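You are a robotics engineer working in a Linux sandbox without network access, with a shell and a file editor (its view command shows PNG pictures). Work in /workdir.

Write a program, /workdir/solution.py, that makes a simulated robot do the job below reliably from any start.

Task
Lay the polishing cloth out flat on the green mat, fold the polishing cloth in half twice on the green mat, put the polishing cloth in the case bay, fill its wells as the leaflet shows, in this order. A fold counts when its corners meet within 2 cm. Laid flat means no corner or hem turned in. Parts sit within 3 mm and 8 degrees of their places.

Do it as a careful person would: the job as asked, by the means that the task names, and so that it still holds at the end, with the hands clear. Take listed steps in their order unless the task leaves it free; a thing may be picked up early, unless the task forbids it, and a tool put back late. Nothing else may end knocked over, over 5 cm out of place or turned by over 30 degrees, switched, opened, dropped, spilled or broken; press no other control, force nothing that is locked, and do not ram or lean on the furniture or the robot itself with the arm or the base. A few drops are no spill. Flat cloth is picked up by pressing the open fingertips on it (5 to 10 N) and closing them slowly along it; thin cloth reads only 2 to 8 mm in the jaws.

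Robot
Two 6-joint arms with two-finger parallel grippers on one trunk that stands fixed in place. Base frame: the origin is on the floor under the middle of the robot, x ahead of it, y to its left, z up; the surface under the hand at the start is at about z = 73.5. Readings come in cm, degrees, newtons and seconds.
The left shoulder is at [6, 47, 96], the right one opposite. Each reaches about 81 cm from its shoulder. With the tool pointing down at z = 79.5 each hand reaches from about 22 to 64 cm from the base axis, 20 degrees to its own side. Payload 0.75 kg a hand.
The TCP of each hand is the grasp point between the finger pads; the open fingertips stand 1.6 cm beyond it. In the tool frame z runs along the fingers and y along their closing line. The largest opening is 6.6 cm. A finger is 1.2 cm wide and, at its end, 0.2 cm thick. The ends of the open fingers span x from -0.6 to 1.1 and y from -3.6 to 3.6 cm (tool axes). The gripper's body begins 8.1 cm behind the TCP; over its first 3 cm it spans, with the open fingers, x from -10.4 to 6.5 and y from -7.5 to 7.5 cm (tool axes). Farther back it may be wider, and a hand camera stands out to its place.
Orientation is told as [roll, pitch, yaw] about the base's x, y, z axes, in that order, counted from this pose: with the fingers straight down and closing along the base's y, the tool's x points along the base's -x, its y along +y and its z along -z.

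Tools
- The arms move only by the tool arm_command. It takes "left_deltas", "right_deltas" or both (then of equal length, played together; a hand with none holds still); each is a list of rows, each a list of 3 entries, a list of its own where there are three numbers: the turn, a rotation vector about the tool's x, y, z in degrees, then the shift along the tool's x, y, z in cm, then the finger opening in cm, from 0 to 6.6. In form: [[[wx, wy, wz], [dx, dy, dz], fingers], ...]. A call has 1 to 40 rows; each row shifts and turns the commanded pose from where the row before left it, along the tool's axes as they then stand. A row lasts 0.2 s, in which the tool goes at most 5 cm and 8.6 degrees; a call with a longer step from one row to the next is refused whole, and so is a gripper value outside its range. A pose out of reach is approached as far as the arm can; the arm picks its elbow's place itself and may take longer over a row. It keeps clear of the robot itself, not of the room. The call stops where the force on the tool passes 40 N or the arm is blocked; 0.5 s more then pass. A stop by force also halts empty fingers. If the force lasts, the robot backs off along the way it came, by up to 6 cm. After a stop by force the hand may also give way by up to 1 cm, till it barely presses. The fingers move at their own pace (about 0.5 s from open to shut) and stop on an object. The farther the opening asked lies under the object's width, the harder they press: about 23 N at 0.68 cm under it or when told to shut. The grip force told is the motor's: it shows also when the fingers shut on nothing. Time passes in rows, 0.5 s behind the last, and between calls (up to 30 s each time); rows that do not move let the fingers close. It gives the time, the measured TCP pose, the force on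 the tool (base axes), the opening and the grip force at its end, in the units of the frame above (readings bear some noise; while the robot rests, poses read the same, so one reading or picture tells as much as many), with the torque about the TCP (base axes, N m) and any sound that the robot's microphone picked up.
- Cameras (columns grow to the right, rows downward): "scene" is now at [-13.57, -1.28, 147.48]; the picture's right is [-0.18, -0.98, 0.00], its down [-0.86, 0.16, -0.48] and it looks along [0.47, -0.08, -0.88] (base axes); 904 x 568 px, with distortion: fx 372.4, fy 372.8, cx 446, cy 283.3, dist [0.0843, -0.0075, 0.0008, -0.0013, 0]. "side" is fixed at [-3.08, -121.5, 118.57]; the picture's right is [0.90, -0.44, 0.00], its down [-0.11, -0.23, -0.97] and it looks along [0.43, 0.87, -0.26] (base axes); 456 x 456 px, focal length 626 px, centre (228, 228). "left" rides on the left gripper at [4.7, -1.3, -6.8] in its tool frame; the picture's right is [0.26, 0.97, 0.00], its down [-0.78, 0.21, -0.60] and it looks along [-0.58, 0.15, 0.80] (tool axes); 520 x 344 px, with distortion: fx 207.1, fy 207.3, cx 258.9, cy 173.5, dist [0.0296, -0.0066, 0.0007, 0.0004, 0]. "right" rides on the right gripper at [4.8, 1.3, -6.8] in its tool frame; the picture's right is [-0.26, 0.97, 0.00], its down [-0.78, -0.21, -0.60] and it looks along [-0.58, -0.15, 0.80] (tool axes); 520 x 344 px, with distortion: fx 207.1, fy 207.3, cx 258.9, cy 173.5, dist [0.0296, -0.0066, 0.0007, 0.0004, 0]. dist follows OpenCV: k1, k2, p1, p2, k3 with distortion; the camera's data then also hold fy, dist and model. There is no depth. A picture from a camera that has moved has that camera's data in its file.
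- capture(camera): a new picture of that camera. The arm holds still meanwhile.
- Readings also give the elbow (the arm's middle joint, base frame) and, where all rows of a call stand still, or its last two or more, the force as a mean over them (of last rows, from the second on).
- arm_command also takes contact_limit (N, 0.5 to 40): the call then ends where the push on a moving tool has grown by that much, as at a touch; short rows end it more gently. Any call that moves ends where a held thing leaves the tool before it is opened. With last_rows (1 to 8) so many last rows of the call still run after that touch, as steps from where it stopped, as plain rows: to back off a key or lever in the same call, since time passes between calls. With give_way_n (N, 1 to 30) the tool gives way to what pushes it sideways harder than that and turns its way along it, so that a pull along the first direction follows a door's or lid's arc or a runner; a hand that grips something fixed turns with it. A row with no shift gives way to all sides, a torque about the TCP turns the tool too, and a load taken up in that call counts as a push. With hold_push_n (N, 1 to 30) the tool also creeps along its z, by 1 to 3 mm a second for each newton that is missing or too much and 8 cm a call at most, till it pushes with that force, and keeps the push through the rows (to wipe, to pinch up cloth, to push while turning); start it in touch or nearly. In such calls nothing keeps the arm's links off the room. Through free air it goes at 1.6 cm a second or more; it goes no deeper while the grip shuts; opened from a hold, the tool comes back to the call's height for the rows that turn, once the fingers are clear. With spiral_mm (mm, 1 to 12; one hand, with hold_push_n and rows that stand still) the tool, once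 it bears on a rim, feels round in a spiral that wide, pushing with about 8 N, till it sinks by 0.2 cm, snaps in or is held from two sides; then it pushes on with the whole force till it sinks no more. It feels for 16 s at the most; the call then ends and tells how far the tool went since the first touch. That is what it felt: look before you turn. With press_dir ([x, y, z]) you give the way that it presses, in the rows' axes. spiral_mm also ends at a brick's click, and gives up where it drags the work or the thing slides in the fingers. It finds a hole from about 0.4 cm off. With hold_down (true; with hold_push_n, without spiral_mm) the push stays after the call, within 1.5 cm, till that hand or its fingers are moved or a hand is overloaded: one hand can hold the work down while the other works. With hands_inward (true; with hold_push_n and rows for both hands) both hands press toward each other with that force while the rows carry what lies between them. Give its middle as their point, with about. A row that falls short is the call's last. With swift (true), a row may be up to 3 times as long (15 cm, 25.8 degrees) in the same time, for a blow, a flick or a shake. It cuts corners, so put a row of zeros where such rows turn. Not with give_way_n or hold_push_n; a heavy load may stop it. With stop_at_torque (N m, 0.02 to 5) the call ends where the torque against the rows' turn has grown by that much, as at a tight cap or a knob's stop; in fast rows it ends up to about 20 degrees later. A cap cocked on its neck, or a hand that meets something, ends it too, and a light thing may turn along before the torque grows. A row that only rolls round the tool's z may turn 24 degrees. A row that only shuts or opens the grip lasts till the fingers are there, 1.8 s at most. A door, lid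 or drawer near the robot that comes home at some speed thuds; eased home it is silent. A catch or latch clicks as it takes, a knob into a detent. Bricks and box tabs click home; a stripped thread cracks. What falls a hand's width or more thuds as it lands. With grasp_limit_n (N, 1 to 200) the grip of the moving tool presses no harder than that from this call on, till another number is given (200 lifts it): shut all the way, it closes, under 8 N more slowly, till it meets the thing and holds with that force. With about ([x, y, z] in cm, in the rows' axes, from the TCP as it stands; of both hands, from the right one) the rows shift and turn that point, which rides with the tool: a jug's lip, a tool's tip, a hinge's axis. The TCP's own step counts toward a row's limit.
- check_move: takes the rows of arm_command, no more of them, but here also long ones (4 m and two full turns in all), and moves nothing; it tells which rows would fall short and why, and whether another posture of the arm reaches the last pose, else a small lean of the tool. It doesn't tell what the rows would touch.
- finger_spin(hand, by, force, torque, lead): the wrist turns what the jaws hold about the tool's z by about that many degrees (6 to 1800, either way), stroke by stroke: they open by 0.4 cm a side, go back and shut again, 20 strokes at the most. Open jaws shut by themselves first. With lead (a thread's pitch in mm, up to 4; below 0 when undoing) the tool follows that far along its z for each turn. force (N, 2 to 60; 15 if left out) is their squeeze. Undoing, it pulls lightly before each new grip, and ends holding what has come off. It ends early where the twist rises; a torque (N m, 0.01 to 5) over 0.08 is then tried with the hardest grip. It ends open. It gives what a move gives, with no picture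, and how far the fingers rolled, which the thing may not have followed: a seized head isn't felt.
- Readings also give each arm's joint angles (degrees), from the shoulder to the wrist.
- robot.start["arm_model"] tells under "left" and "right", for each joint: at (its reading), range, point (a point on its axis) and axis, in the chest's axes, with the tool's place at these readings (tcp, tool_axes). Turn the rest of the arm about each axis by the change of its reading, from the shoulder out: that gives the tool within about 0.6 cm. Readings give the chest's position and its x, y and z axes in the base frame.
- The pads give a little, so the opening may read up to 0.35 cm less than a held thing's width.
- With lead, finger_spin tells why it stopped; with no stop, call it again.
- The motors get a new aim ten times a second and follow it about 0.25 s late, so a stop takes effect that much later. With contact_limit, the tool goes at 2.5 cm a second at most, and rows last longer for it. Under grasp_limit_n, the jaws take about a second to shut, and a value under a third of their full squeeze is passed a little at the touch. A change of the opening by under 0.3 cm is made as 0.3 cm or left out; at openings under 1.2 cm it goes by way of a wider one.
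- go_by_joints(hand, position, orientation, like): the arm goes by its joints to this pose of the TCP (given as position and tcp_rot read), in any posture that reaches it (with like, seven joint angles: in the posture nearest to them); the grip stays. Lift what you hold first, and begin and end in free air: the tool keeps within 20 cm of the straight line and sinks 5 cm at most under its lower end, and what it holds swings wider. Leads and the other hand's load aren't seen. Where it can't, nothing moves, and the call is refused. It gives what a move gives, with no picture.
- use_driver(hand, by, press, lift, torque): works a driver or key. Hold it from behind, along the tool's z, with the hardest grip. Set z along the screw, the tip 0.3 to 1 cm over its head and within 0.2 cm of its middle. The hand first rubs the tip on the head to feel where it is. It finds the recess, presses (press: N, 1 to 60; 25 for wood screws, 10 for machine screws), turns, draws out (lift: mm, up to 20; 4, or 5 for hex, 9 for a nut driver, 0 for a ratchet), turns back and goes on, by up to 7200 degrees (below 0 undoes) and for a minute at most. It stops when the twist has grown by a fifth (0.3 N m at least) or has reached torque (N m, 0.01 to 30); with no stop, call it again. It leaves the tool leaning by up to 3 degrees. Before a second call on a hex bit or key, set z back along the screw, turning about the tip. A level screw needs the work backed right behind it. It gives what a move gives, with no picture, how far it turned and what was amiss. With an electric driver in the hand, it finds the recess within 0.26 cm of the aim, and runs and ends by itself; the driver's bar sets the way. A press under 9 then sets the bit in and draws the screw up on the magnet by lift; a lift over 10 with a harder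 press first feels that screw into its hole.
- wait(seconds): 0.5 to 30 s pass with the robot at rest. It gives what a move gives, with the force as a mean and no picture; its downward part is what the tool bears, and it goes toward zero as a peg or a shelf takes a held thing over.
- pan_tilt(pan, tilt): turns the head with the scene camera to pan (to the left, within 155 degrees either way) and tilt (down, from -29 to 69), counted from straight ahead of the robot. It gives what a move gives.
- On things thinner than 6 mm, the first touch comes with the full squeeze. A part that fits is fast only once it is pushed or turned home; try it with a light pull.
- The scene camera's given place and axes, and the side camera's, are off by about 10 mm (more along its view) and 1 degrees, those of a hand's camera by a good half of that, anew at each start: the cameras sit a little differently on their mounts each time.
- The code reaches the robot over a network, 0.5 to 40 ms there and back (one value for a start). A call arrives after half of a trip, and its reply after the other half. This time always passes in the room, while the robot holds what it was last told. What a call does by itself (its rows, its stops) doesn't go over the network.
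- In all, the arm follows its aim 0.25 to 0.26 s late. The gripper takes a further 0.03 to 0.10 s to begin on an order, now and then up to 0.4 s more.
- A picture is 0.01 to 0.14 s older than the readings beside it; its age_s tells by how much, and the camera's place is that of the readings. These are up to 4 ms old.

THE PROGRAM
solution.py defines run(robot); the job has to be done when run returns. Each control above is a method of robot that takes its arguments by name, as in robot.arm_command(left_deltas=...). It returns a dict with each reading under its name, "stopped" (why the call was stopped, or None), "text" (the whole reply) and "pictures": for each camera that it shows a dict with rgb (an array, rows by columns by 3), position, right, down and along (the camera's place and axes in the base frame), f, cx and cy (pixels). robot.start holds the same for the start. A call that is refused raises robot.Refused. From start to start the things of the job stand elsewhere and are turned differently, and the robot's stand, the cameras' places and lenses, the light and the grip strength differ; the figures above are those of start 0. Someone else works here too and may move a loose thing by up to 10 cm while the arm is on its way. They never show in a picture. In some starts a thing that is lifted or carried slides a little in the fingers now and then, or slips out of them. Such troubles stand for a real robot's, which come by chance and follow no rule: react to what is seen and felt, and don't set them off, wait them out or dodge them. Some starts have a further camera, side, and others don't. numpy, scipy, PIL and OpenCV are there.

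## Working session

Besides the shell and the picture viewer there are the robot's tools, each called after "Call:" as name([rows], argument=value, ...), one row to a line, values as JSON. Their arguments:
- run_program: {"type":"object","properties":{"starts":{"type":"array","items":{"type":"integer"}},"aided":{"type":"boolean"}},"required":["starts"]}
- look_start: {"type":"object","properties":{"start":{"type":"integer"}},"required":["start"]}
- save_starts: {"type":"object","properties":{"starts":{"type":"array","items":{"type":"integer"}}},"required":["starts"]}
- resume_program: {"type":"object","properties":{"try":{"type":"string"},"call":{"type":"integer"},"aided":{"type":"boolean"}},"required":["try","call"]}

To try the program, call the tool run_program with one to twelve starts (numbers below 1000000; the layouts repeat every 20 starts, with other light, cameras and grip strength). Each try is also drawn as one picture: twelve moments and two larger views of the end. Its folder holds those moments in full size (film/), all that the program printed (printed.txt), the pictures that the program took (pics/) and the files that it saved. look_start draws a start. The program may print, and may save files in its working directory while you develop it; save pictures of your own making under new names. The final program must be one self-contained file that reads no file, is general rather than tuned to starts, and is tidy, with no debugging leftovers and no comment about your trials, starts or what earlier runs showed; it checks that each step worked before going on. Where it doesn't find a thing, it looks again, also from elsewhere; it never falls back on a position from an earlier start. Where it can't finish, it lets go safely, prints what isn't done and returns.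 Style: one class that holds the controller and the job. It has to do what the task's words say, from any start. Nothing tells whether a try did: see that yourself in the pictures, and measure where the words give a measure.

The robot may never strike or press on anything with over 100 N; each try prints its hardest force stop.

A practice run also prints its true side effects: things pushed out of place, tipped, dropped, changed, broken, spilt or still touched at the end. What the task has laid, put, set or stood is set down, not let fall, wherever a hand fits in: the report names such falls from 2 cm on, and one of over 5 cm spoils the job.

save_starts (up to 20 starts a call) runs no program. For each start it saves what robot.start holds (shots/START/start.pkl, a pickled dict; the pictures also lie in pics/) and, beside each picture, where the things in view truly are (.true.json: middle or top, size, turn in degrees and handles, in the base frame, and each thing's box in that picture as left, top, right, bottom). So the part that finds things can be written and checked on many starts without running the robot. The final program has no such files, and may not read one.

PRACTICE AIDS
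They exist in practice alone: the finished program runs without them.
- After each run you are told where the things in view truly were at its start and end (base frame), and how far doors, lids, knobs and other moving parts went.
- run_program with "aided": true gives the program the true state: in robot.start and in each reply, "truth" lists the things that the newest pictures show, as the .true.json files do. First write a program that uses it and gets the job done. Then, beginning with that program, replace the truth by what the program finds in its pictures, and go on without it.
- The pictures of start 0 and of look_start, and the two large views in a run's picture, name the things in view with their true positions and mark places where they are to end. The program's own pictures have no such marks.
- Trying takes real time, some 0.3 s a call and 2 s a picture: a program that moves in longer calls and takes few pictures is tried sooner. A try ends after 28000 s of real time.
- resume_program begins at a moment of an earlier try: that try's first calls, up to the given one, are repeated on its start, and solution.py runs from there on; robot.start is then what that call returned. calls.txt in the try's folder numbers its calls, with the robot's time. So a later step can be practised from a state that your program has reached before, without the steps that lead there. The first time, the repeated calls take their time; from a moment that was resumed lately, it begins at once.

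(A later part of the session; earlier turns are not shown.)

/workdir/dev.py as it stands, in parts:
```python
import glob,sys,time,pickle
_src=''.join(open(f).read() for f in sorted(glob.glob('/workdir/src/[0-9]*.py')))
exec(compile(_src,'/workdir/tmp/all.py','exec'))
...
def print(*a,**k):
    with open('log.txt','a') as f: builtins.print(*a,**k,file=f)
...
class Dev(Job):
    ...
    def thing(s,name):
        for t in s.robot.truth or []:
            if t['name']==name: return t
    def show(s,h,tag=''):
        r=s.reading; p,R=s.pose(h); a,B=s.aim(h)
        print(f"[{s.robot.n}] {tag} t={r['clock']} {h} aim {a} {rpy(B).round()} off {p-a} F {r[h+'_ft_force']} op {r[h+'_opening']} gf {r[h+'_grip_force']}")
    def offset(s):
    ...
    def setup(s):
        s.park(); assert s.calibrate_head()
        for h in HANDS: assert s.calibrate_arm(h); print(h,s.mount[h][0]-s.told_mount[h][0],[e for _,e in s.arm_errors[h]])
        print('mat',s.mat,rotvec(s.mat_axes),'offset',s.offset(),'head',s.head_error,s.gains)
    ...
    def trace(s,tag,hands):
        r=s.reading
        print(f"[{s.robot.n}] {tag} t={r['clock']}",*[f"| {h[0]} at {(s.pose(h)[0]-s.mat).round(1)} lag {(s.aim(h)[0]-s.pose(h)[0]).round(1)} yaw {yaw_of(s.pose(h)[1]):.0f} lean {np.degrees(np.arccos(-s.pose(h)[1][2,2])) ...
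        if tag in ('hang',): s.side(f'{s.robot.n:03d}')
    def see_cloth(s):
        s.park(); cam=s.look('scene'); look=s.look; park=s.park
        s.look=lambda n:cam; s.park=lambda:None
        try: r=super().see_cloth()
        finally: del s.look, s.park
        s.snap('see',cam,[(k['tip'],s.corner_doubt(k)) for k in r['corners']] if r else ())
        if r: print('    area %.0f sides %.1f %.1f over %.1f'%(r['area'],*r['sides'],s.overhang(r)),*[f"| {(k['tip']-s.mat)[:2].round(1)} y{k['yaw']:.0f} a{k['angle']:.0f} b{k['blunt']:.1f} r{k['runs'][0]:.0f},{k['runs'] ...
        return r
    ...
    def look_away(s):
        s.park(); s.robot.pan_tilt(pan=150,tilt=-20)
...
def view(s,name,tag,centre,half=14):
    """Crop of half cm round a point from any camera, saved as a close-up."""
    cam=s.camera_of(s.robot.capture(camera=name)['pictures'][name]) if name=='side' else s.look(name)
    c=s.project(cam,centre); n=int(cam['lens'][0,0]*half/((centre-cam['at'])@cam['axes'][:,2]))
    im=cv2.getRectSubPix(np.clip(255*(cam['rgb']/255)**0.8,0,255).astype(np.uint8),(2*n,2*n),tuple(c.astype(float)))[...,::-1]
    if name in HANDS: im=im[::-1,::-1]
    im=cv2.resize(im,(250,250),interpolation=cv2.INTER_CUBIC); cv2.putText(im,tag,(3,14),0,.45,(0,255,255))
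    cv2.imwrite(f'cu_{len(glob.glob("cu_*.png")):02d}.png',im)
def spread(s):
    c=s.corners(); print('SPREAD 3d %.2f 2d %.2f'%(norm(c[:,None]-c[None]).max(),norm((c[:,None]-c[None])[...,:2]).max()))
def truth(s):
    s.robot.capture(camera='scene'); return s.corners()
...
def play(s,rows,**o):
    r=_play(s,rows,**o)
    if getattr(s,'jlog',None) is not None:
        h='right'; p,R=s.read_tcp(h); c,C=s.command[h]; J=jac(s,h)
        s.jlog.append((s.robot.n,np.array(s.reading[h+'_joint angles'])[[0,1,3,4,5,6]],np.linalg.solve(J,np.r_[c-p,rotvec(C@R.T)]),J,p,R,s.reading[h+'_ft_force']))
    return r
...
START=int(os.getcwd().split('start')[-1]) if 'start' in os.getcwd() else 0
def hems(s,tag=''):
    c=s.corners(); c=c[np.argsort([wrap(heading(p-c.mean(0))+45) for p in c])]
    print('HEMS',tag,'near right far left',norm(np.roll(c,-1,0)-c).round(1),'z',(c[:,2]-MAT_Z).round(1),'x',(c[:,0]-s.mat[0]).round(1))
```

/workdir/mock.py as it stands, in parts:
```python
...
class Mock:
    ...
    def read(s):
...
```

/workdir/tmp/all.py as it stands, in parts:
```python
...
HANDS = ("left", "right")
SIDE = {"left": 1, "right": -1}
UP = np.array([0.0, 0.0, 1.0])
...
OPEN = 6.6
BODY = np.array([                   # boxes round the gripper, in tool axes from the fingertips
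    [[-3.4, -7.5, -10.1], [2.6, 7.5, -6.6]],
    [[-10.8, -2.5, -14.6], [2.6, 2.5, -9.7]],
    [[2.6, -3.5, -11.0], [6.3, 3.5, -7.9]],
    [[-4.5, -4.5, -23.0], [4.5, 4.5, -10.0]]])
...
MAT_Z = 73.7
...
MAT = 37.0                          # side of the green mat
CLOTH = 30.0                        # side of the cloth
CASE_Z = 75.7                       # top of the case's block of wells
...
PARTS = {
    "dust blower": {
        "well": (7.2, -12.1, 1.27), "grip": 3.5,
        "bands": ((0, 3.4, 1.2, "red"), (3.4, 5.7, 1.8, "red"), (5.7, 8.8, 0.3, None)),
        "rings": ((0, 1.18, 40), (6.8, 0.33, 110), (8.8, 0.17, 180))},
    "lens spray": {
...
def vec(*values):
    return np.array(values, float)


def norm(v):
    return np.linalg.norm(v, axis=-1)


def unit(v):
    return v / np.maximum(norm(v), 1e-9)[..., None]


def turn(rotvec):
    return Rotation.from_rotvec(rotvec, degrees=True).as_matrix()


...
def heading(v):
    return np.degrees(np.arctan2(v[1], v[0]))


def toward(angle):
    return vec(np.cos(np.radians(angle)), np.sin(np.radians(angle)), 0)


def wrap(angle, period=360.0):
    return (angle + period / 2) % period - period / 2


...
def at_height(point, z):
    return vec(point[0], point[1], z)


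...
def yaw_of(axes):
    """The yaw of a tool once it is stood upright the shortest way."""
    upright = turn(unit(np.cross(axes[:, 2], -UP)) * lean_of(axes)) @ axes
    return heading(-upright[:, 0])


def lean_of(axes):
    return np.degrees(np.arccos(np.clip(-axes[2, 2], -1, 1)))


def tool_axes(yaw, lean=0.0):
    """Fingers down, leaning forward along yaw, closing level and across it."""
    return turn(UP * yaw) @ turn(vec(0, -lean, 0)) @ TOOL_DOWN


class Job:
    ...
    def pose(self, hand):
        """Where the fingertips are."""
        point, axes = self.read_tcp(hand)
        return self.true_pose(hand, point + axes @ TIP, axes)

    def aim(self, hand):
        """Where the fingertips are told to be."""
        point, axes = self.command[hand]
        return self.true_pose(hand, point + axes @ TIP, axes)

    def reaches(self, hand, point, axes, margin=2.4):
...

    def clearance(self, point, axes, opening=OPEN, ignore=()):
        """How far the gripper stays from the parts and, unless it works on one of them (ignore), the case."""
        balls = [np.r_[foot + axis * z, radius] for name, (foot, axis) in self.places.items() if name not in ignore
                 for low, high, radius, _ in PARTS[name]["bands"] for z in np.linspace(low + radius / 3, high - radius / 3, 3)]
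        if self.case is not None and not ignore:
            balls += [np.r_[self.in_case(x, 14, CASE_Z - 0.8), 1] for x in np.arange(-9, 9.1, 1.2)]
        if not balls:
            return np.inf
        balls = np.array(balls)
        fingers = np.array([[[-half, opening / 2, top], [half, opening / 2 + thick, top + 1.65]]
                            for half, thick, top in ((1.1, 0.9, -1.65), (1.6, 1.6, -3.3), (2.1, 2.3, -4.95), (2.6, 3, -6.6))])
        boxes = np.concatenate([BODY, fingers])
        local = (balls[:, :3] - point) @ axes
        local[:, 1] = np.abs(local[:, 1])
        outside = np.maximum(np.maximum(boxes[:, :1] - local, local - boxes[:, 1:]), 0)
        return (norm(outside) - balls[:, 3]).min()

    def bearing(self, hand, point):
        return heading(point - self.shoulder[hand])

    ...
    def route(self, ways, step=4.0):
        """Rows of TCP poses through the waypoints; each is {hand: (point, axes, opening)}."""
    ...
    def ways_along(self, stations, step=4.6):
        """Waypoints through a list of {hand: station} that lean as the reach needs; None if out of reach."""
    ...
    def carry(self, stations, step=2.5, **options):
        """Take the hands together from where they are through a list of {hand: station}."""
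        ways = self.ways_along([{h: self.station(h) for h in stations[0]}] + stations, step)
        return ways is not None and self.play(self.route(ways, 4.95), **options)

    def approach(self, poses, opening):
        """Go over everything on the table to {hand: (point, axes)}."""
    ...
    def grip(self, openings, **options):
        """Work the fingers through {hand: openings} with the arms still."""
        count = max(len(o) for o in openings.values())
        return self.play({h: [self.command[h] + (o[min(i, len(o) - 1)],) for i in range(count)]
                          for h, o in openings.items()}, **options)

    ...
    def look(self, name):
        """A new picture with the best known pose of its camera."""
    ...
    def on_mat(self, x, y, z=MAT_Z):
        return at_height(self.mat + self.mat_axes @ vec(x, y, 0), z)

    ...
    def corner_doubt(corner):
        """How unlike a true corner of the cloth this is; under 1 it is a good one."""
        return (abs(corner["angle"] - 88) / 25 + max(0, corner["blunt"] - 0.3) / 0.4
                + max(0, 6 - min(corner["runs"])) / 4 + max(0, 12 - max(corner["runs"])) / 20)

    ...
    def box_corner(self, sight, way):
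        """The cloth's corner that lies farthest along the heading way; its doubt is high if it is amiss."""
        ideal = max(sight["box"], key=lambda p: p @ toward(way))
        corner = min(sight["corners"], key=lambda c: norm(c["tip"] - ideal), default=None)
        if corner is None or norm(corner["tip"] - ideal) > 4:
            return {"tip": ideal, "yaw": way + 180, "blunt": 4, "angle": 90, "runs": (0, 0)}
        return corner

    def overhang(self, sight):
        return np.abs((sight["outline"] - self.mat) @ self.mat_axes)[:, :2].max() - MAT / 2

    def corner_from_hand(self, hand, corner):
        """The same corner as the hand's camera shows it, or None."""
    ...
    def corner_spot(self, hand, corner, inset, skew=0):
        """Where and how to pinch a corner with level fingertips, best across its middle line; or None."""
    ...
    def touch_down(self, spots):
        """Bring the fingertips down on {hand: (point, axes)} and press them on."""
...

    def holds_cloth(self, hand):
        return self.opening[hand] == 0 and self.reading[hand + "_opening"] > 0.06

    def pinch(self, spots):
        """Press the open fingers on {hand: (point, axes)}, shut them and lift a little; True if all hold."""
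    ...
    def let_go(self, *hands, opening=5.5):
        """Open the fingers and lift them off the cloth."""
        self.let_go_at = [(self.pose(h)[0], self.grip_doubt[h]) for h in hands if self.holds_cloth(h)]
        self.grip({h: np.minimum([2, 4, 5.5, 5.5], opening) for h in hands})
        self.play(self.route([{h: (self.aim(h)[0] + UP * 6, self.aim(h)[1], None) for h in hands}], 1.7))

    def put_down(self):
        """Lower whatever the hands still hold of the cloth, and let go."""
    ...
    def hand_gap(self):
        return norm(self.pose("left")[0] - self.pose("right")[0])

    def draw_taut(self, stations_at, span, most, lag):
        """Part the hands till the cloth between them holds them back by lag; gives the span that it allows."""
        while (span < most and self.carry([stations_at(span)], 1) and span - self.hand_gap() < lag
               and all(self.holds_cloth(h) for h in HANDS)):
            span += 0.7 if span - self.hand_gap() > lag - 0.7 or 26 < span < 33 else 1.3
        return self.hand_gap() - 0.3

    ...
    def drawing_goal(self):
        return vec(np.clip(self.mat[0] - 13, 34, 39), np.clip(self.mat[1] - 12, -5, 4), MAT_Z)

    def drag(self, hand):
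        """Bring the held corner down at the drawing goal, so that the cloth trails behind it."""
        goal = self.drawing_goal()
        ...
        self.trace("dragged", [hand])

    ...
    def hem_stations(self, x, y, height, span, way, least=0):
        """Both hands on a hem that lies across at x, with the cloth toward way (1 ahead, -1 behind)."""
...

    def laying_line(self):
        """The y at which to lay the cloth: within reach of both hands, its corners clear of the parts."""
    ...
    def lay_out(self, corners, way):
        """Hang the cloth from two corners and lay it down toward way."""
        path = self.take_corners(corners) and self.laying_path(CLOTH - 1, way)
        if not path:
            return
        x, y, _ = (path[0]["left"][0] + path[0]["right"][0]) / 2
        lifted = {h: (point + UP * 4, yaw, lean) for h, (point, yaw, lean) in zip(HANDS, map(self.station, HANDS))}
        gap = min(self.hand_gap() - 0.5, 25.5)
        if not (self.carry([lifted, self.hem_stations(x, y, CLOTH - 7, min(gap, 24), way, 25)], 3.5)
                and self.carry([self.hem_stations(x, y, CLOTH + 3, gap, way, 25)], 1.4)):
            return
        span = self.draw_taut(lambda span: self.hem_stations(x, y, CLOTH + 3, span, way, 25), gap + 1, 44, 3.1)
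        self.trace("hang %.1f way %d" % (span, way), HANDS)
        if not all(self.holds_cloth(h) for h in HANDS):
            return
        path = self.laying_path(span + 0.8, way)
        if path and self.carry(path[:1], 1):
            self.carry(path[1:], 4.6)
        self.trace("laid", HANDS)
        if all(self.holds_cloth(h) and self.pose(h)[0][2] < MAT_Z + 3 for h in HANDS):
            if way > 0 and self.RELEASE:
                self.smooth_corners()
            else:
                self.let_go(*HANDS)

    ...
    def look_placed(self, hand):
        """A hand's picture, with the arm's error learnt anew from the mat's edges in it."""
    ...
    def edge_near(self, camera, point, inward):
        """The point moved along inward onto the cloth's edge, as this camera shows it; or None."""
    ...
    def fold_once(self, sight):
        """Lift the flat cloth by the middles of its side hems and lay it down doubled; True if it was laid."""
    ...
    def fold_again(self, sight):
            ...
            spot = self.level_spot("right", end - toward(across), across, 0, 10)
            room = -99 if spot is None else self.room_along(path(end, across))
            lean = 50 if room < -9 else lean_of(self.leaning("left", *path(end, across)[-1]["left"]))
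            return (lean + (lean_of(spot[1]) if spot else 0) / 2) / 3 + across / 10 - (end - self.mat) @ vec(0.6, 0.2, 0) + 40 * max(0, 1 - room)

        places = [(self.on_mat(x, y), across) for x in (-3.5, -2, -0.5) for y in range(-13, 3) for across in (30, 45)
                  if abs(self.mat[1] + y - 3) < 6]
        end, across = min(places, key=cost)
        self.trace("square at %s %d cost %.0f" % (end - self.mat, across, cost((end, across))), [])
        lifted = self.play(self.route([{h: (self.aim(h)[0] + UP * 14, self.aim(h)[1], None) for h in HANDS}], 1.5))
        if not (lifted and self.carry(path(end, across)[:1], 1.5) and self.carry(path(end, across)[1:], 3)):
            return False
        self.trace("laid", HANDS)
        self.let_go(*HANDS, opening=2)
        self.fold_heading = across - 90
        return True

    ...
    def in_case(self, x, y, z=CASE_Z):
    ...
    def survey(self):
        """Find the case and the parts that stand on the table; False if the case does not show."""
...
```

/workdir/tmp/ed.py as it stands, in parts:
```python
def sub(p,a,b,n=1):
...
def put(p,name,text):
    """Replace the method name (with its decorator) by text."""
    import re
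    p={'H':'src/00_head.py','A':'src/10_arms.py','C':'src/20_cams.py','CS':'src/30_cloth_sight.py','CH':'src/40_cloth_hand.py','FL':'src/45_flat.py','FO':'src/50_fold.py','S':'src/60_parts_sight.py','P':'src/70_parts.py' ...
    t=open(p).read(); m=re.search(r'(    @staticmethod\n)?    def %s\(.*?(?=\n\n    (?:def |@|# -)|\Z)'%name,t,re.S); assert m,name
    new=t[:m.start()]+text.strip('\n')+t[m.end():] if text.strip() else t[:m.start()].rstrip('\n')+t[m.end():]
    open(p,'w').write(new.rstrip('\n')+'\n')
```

```bash
cd /workdir; cp -r src src_079; cat > tmp/e1.py <<'EOF'
exec(open('tmp/ed.py').read())
sub('CH','self.reading[hand + "_opening"] > 0.06','self.reading[hand + "_opening"] > 0.02')
put('A','clearance','''
    @staticmethod
    def gripper_boxes(opening):
        fingers = np.array([[[-half, opening / 2, top], [half, opening / 2 + thick, top + 1.65]]
                            for half, thick, top in ((1.1, 0.9, -1.65), (1.6, 1.6, -3.3), (2.1, 2.3, -4.95), (2.6, 3, -6.6))])
        return np.concatenate([BODY, fingers])

    def off_gripper(self, points, pose, opening):
        """How far each of the points is from a gripper in this pose."""
        boxes, local = self.gripper_boxes(opening), (points - pose[0]) @ pose[1]
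        local[:, 1] = np.abs(local[:, 1])
        return norm(np.maximum(np.maximum(boxes[:, :1] - local, local - boxes[:, 1:]), 0)).min(0)

    def clearance(self, point, axes, opening=OPEN, ignore=()):
        """How far the gripper stays from the parts and, unless it works on one of them (ignore), the case."""
        balls = [np.r_[foot + axis * z, radius] for name, (foot, axis) in self.places.items() if name not in ignore
                 for low, high, radius, _ in PARTS[name]["bands"] for z in np.linspace(low + radius / 3, high - radius / 3, 3)]
        if self.case is not None and not ignore:
            balls += [np.r_[self.in_case(x, 14, CASE_Z - 0.8), 1] for x in np.arange(-9, 9.1, 1.2)]
        if not balls:
            return np.inf
        balls = np.array(balls)
        return (self.off_gripper(balls[:, :3], (point, axes), opening) - balls[:, 3]).min()

    def hands_apart(self, left, right):
        """How far the two grippers stay from each other in these poses."""
        shares = np.stack(np.meshgrid(*[np.linspace(0, 1, 5)] * 3), -1).reshape(-1, 1, 3)
        points = (BODY[:, 0] + shares * (BODY[:, 1] - BODY[:, 0])).reshape(-1, 3)
        return min(self.off_gripper(a[0] + points @ a[1].T, b, 4).min() for a, b in ((left, right), (right, left)))
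''')
sub('CH','''    def holds_cloth(self, hand):''','''    def slide(self, goals, turn_by=0):
        """Slide the pressing fingertips, and the cloth under them, to {hand: point}; then lift them off."""
        starts = {h: (self.pose(h)[0], *self.aim(h)) for h in goals}
        ways = {h: at_height(goals[h] - starts[h][0], 0) for h in goals}
        log = []
        for _ in range(30):
            rests = {h: at_height(goals[h] - self.pose(h)[0], 0) for h in goals}
            rests = {h: rest for h, rest in rests.items() if rest @ unit(ways[h]) > 0.15}
            log.append("/".join("%.1f,%.0f" % (norm(rest), self.reading[h + "_ft_force"][2]) for h, rest in rests.items()))
            if not rests:
                break
            most = max(map(norm, rests.values()))
            share, way = np.clip(0.7, 0.3 / most, 3 / most), {}
            for h, rest in rests.items():
                start, aimed, axes = starts[h]
                gone = at_height(self.pose(h)[0] - start, 0)
                drift = gone - unit(ways[h]) * (gone @ unit(ways[h]))
                point = at_height(self.aim(h)[0] + rest * share - drift * 0.5, self.pose(h)[0][2] + aimed[2] - start[2])
                way[h] = (point, turn(UP * turn_by * np.clip(1 - norm(rest) * (1 - share) / norm(ways[h]), 0, 1)) @ axes, None)
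            if not self.play(self.route([way], 1)):
                break
        self.trace("slid " + " ".join(log), goals)
        ends = {h: (self.pose(h)[0], *self.aim(h)) for h in goals}
        self.play(self.route([{h: (at_height(end, aimed[2]), axes, None) for h, (end, aimed, axes) in ends.items()},
                              {h: (end + UP * 3.5, axes, None) for h, (end, _, axes) in ends.items()}], 0.9))

    def holds_cloth(self, hand):''')
sub('dev.py','''def hems(s,tag=''):
    c=s.corners(); c=c[np.argsort([wrap(heading(p-c.mean(0))+45) for p in c])]''','''def report(s,tag,sight):
    c=s.corners(); c=c[np.argsort([wrap(heading(p-c.mean(0))+90) for p in c])]; c=np.roll(c,1,0)
    print('R',tag,'a%.0f'%sight['area'],'lnrf',norm(np.roll(c,-1,0)-c).round(1),'diag',norm(c[:2]-c[2:]).round(1),'z',(c[:,2]-MAT_Z).round(1),'top %.1f'%(s.thing('polishing cloth')['top_z']-MAT_Z),'over %.1f'%s.overhang(sight),'#%d'%(s.k-1))
def hems(s,tag=''):
    c=s.corners(); c=c[np.argsort([wrap(heading(p-c.mean(0))+45) for p in c])]''')
sub('dev.py',"c=c[np.argsort([wrap(heading(p-c.mean(0))+90) for p in c])]; c=np.roll(c,1,0)","c=c[np.argsort([heading(p-c.mean(0))%360 for p in c])]")
EOF
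python3 - < tmp/e1.py
cat > solution.py <<'EOF'
import sys; sys.path.insert(0,'/workdir')
from dev import *
from dev import print
import traceback
class X(Dev):
    def draw_out(self, sight):
        goal = self.drawing_goal(); hand='left'
        corner = min(sight["corners"], key=lambda c: min(self.corner_doubt(c), 4) / 2 + c["tip"] @ vec(1, 0.8, 0) / 3)
        if not self.VIRTUAL:
            if self.take_corners({hand: corner}): self.drag(hand)
            return
        point, axes = self.corner_spot(hand, corner, 2.6)
        self.approach({hand: (point + UP * 4.5, axes)}, OPEN)
        corner = self.corner_from_hand(hand, corner) or corner
        point, axes = self.corner_spot(hand, corner, 2.6)
        self.approach({hand: (point + UP * 4, axes)}, 2.6)
        self.touch_down({hand: (point, axes)}); self.trace('down',[hand])
        back = heading(point - goal)
        self.slide({hand: goal + toward(back) * 1.5}, np.clip(wrap(back - 15 - corner["yaw"]), -60, 60))
    def hem_to_take(self, sight):
        right = min(sight["corners"], key=lambda c: norm(c["tip"] - self.drawing_goal()))
        def cost(c):
            hem = c["tip"] - right["tip"]
            line = right["tip"] + hem * np.linspace(0.1, 0.9, 9)[:, None]
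            astray = norm(line[:, None] - sight["outline"]).min(1).max()
            ahead = np.cross(hem, sight["outline"].mean(0) - right["tip"])[2] < 0
            return min(self.corner_doubt(c), 4) + astray / 2 + abs(norm(hem) - 28.5) / 3 + 6 * ahead
        left = min(sight["corners"], key=cost)
        return cost(left), {"left": left, "right": right}, -1
    def take_corners(self, corners, inset=1.1):
        if len(corners) < 2 or not self.EDGE: return super().take_corners(corners, inset)
        corners = dict(corners)
        along = unit(at_height(corners["left"]["tip"] - corners["right"]["tip"], 0))
        def spot(h, more):
            c = corners[h]; hem = c["yaw"] - SIDE[h] * c["angle"] / -2
            inward = hem - SIDE[h] * 90
            return self.corner_spot(h, {"tip": c["tip"] + toward(hem) * (1.3 + more), "yaw": inward}, 0.6 + more / 2, 90), inward
        for more in (0, 0.4, 0.8):
            spots = {h: spot(h, more)[0] for h in corners if not self.holds_cloth(h)}
            if None in spots.values(): return False
            self.approach({h: (point + UP * 4.5, axes) for h, (point, axes) in spots.items()}, OPEN)
            for h in spots:
                corners[h] = self.corner_from_hand(h, corners[h]) or corners[h]
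                spots[h], inward = spot(h, more)
                if spots[h] is None: return False
                self.grip_turn[h] = yaw_of(spots[h][1]) - (inward + SIDE[h] * 45)
            self.approach({h: (point + UP * 4, axes) for h, (point, axes) in spots.items()}, 3 + 2 * more)
            self.pinch(spots)
            if all(self.holds_cloth(h) for h in corners): return True
        return False
    def laying_path(self, span, way=-1):
        y, height = self.laying_line() + max(0, span - CLOTH) / 2, CLOTH + 2.5
        brink = self.mat[0] - 28
        for end in self.mat[0] + 10 - np.arange(0, 15, 0.5):
            path = [self.hem_stations(x, y, z, span, -1, lean) for x, z, lean in (
                (self.mat[0] - 14, height, 25), (brink, height, 10), (brink, 20, 0), (brink + 12, 10, 0), (end - 9, 3, 0), (end - 2, 1, 0), (end, 0.5, 0))]
            if self.ways_along(path[-1:] * 2):
                return path if self.ways_along(path, 1) else None
    def lay_out(self, corners, way):
        way=-1
        path = self.take_corners(corners) and self.laying_path(CLOTH - 1, way)
        if not path:
            print('NOTE nopath'); return
        x, y, _ = (path[0]["left"][0] + path[0]["right"][0]) / 2
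        lifted = {h: (point + UP * 4, yaw, lean) for h, (point, yaw, lean) in zip(HANDS, map(self.station, HANDS))}
        gap = min(self.hand_gap() - 0.5, 25.5)
        if not (self.carry([lifted, self.hem_stations(x, y, CLOTH - 7, min(gap, 24), way, 25)], 3.5)
                and self.carry([self.hem_stations(x, y, CLOTH + 3, gap, way, 25)], 1.4)):
            return
        span = self.draw_taut(lambda span: self.hem_stations(x, y, CLOTH + 3, span, way, 25), gap + 1, 44, 3.1)
        self.trace("hang %.1f way %d" % (span, way), HANDS)
        if not all(self.holds_cloth(h) for h in HANDS):
            return
        path = self.laying_path(span + 0.8, way)
        if path and self.carry(path[:3], 3):
            self.carry(path[3:], 2.2)
        self.trace("laid", HANDS)
        if all(self.holds_cloth(h) and self.pose(h)[0][2] < MAT_Z + 3 for h in HANDS):
            self.let_go(*HANDS,opening=3.6)
    def sliding_axes(self, hand, start, end):
        far = max(start, end, key=lambda p: norm(p - self.shoulder[hand])); out = self.bearing(hand, far)
        for change in sorted(range(-90, 91, 15), key=abs):
            for lean in range(0, 47 - abs(change) // 3, 2):
                axes = turn(toward(out - 90) * lean) @ tool_axes(out + change)
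                if self.reaches(hand, far - UP * 1.2, axes, 1.5):
                    if min(self.clearance(p, axes, 0) for p in (start, end)) > 0.8: return axes
                    break
    def pull_corners(self, sight):
        corners = {h: self.box_corner(sight, 45 * SIDE[h]) for h in HANDS}
        near = {h: self.box_corner(sight, 135 * SIDE[h])["tip"] for h in HANDS}
        across = unit(at_height(near["left"] - near["right"], 0)); ahead = np.cross(across, UP)
        rest = max(0.5, self.mat[0] - 17.7 - min(p[0] for p in near.values()))
        middle = (near["left"] + near["right"]) / 2 + ahead * (29.6 + rest)
        goals = {h: middle + across * SIDE[h] * 15.2 for h in HANDS}
        def plan(h):
            for inset in np.arange(2.2, 9, 0.5):
                off = toward(corners[h]["yaw"]) * inset
                start, end = at_height(corners[h]["tip"] + off, MAT_Z), at_height(goals[h] - unit(ahead + across * SIDE[h]) * inset, MAT_Z)
                axes = self.sliding_axes(h, start, end)
                if axes is not None:
                    return start + UP * (0.1 + 0.49 * np.sin(np.radians(lean_of(axes)))), axes, end
        plans = {h: plan(h) for h in HANDS}
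        if None in plans.values(): print('NOTE noplan'); return
        self.approach({h: (p + UP * 6, a) for h, (p, a, _) in plans.items()}, OPEN)
        for h in HANDS:
            seen = self.corner_from_hand(h, corners[h])
            print('corner',h,(corners[h]['tip']-self.mat).round(1),seen and ((seen['tip']-self.mat).round(1),round(seen['yaw']),round(seen['angle'])),'goal',(goals[h]-self.mat).round(1))
            corners[h] = seen or corners[h]; plans[h] = plan(h) or plans[h]
        self.approach({h: (p + UP * 4.5, a) for h, (p, a, _) in plans.items()}, 0)
        self.touch_down({h: plans[h][:2] for h in HANDS}); self.trace('down',HANDS)
        self.slide({h: plans[h][2] for h in HANDS})
    def strip_spots(self, hem, fold):
        across = heading(hem - fold); options=[]
        def poses(hand, point, yaws, leans):
            for yaw, penalty in yaws:
                for lean in leans:
                    spot = at_height(point, MAT_Z + 0.1 + 0.49 * np.sin(np.radians(lean))), tool_axes(yaw, lean)
                    if self.reaches(hand, spot[0] - UP * 1.2, spot[1], 1.7) and self.clearance(*spot, 4.8) > 0.6:
                        yield penalty + lean / 4, spot
        if self.HEM_EDGE:
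            lefts = poses("left", hem - toward(across) * 1.0, [(across - 90 + k, abs(k) / 2) for k in (0, 10, 20)], (0, 10, 20, 30, 40))
            rights = list(poses("right", fold + toward(across) * 1.0, [(across + 90 - k, abs(k) / 3) for k in (0, 15, 30)], (10, 20, 30, 36, 42)))
        else:
            lefts = poses("left", hem, [(across - k, k / 2) for k in (0, 10, 20)], (0, 6, 12, 18, 24))
            rights = list(poses("right", fold + toward(across) * 1.6, [(across + k, k / 6) for k in (0, 15, 30, 45, 60)], (24, 30, 36, 42)))
        for a, left in lefts:
            for b, right in rights:
                apart = self.hands_apart(left, right)
                options.append((a + b + 12 * max(0, 3 - apart), apart, {"left": left, "right": right}))
        best = min(options, key=lambda o: o[0], default=None)
        if best: self.last_apart = (round(best[1], 1), {h: (round(yaw_of(p[1])), round(lean_of(p[1]))) for h, p in best[2].items()})
        return best and best[2]
    def take_strip(self, sight):
        hem, fold = ((self.box_corner(sight, way)["tip"] + self.box_corner(sight, -way)["tip"]) / 2 for way in (45, 135))
        across = unit(hem - fold)
        spots = self.strip_spots(hem, fold)
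        if spots is None: return False
        print('apart', self.last_apart)
        def hover(left, right, opening=4.6):
            return {h: (place, spots[h][1], opening) for h, place in (("left", left), ("right", right))}
        self.approach({h: place[:2] for h, place in hover(hem + UP * 12, fold + UP * 12 - across * 4).items()}, OPEN)
        hem = self.edge_near(self.look_placed("left"), hem, across)
        fold = self.edge_near(self.look_placed("right"), fold, across)
        if hem is None or fold is None: return False
        c=self.corners(); far=c[np.argsort(c[:,0])]; print('hem',(hem-self.mat).round(1),'fold',(fold-self.mat).round(1),'true',(c-self.mat).round(1).tolist())
        if not self.HEM_EDGE:
            self.play(self.route([hover(hem + UP * 4.5 - across * 1.8, fold + UP * 8 - across * 7)], 3))
            point = spots["left"][0] + across * ((hem - spots["left"][0]) @ across - 1.8)
            self.touch_down({"left": (point, spots["left"][1])})
            self.slide({"left": self.pose("left")[0] - across * 2})
        self.play(self.route([hover(hem + UP * 4, fold + UP * 4), {"left": (None, None, None)}], 3))
        was = hem
        hem, fold = self.edge_near(self.look("left"), hem, across), self.edge_near(self.look("right"), fold, across)
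        spots = None if hem is None or fold is None else self.strip_spots(hem - across * 0.2 * (not self.HEM_EDGE), fold)
        if spots is None: return False
        print('retreat %.1f' % ((was - hem) @ across), self.last_apart)
        if self.HEM_EDGE: self.grip({h: [3.4] for h in HANDS})
        self.across = heading(across)
        return self.pinch(spots)
    def fold_again(self, sight):
        if not self.take_strip(sight): return False
        held = {h: self.aim(h) for h in HANDS}; middle = at_height(held["left"][0] + held["right"][0], 2 * MAT_Z) / 2
        def poses(centre, across, z):
            rotation = turn(UP * (across - self.across))
            return {h: (at_height(centre + rotation @ (point - middle), MAT_Z + z), rotation @ axes, None) for h, (point, axes) in held.items()}
        def path(end, across):
            return [poses(middle, self.across, 8), poses(middle, self.across, 16)] + [poses(end + toward(across + 90) * back, across, z) for back, z in ((13, 17), (19, 15.5), (11, 8.3), (5, 3.5), (0, 1.3))]
        def cost(place):
            end, across = place
            square = np.array([end + toward(across) * side + toward(across + 90) * back for side in (-8, 8) for back in (-0.5, 15.2)])
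            ways = path(end, across)
            if np.abs((square - self.mat) @ self.mat_axes)[:, :2].max() > MAT / 2 - 0.2 or not all(self.reaches(h, *way[h][:2], 1) for way in ways for h in HANDS): return np.inf
            room = min(self.clearance(*way[h][:2], 3) for way in ways[-2:] for h in HANDS)
            return abs(across) / 10 - (end - self.mat) @ vec(0.6, 0.2, 0) + 40 * max(0, 1 - room)
        places = [(self.on_mat(x, y), across) for x in np.arange(-10, 1, 1.5) for y in range(-15, 3) for across in (0, 15, 30, 45)]
        end, across = min(places, key=cost)
        self.trace("square at %s %d cost %.0f" % (end - self.mat, across, cost((end, across))), [])
        ways = path(end, across)
        if not self.play(self.route(ways[:2], 1.5)): return False
        c=truth(self); print('R hung z',(c[:,2]-MAT_Z).round(1),'x',(c[:,0]-middle[0]).round(1),[self.reading[h+'_opening'] for h in HANDS]); view(self,'scene','hung',middle+UP*8,16)
        if not (self.play(self.route(ways[2:3], 2)) and self.play(self.route(ways[3:], 3))): return False
        self.trace("laid", HANDS)
        self.let_go(*HANDS, opening=2)
        return True
def run(robot):
    s=Dev(robot); s.__class__=X
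    try:
        s.setup(); s.survey(); v=START//20; s.VIRTUAL=v%2; s.EDGE=v//2%2; s.HEM_EDGE=v//4%2
        print('R variant virtual',s.VIRTUAL,'edge',s.EDGE,'hem_edge',s.HEM_EDGE)
        em=s.edge_middle; s.edge_middle=lambda c,m,i,a=0:em(c,m,i,0.8)
        s.draw_out(s.see_cloth()); s.put_down(); sight=s.see_cloth()
        s.lay_out(*s.hem_to_take(sight)[1:]); s.put_down(); sight=s.see_cloth(); report(s,'lay',sight)
        if sight['area']>700:
            for i in range(2):
                s.pull_corners(sight); sight=s.see_cloth(); report(s,'pull',sight)
                if sight['area']>848: break
            if s.fold_once(sight):
                sight=s.see_cloth(); c=s.corners(); d=np.sort(norm(c[:,None]-c[None]),1)[:,1]; print('R fold1',d,'x',(c[:,0]-s.mat[0]).round(1),'w %.1f'%sight['sides'][0],'#%d'%(s.k-1))
                ok=s.fold_again(sight); s.put_down(); s.see_cloth(); print('R',ok); spread(s)
    except Exception: print(traceback.format_exc())
    finally: s.held=None; s.look_away()
EOF
sed -i "s/^START=.*/START=int(os.getcwd().split('start')[-1]) if 'start' in os.getcwd() else int(os.environ.get('START',0))/" dev.py
for S in 0 140; do START=$S python3 mock.py 077_start102 0,1,2,3,4;  grep -h "^R \|NOTE\|apart\|square\|retreat" tmp/mock/log.txt | cut -c1-200; done
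```

```text
142 calls; 50 lines
no traceback
R variant virtual 0 edge 0 hem_edge 0
R lay a828 lnrf [29.5 29.5 28.1 28.7] diag [40.3 41.6] z [0.7 0.1 0.2 0.8] top 2.6 over 0.0 #2
R pull a848 lnrf [29.3 28.2 29.6 29.9] diag [41.3 41.4] z [0.7 0.3 0.8 0.3] top 1.2 over -1.3 #3
R fold1 [0.6  1.06 1.06 0.6 ] x [-0.5 -1.3 -0.9 -0.5] w 15.2 #4
apart (np.float64(3.9), {'left': (-1, 0), 'right': (-1, 30)})
retreat -0.1 (np.float64(3.7), {'left': (-1, 0), 'right': (-1, 30)})
[131] square at [ 0.53 -4.    0.  ] 45 cost 5 t=114
R hung z [0.5 0.1 1.  1.1] x [6.1 5.3 5.7 6.1] [0.2, 0.2]
R True
36 calls; 19 lines
no traceback
R variant virtual 1 edge 1 hem_edge 1
NOTE nopath
R lay a203 lnrf [17.1 11.1 13.8 17.9] diag [11. 22.] z [ 0.1 -9.  -0.1 -0.1] top 5.0 over 23.9 #2
```

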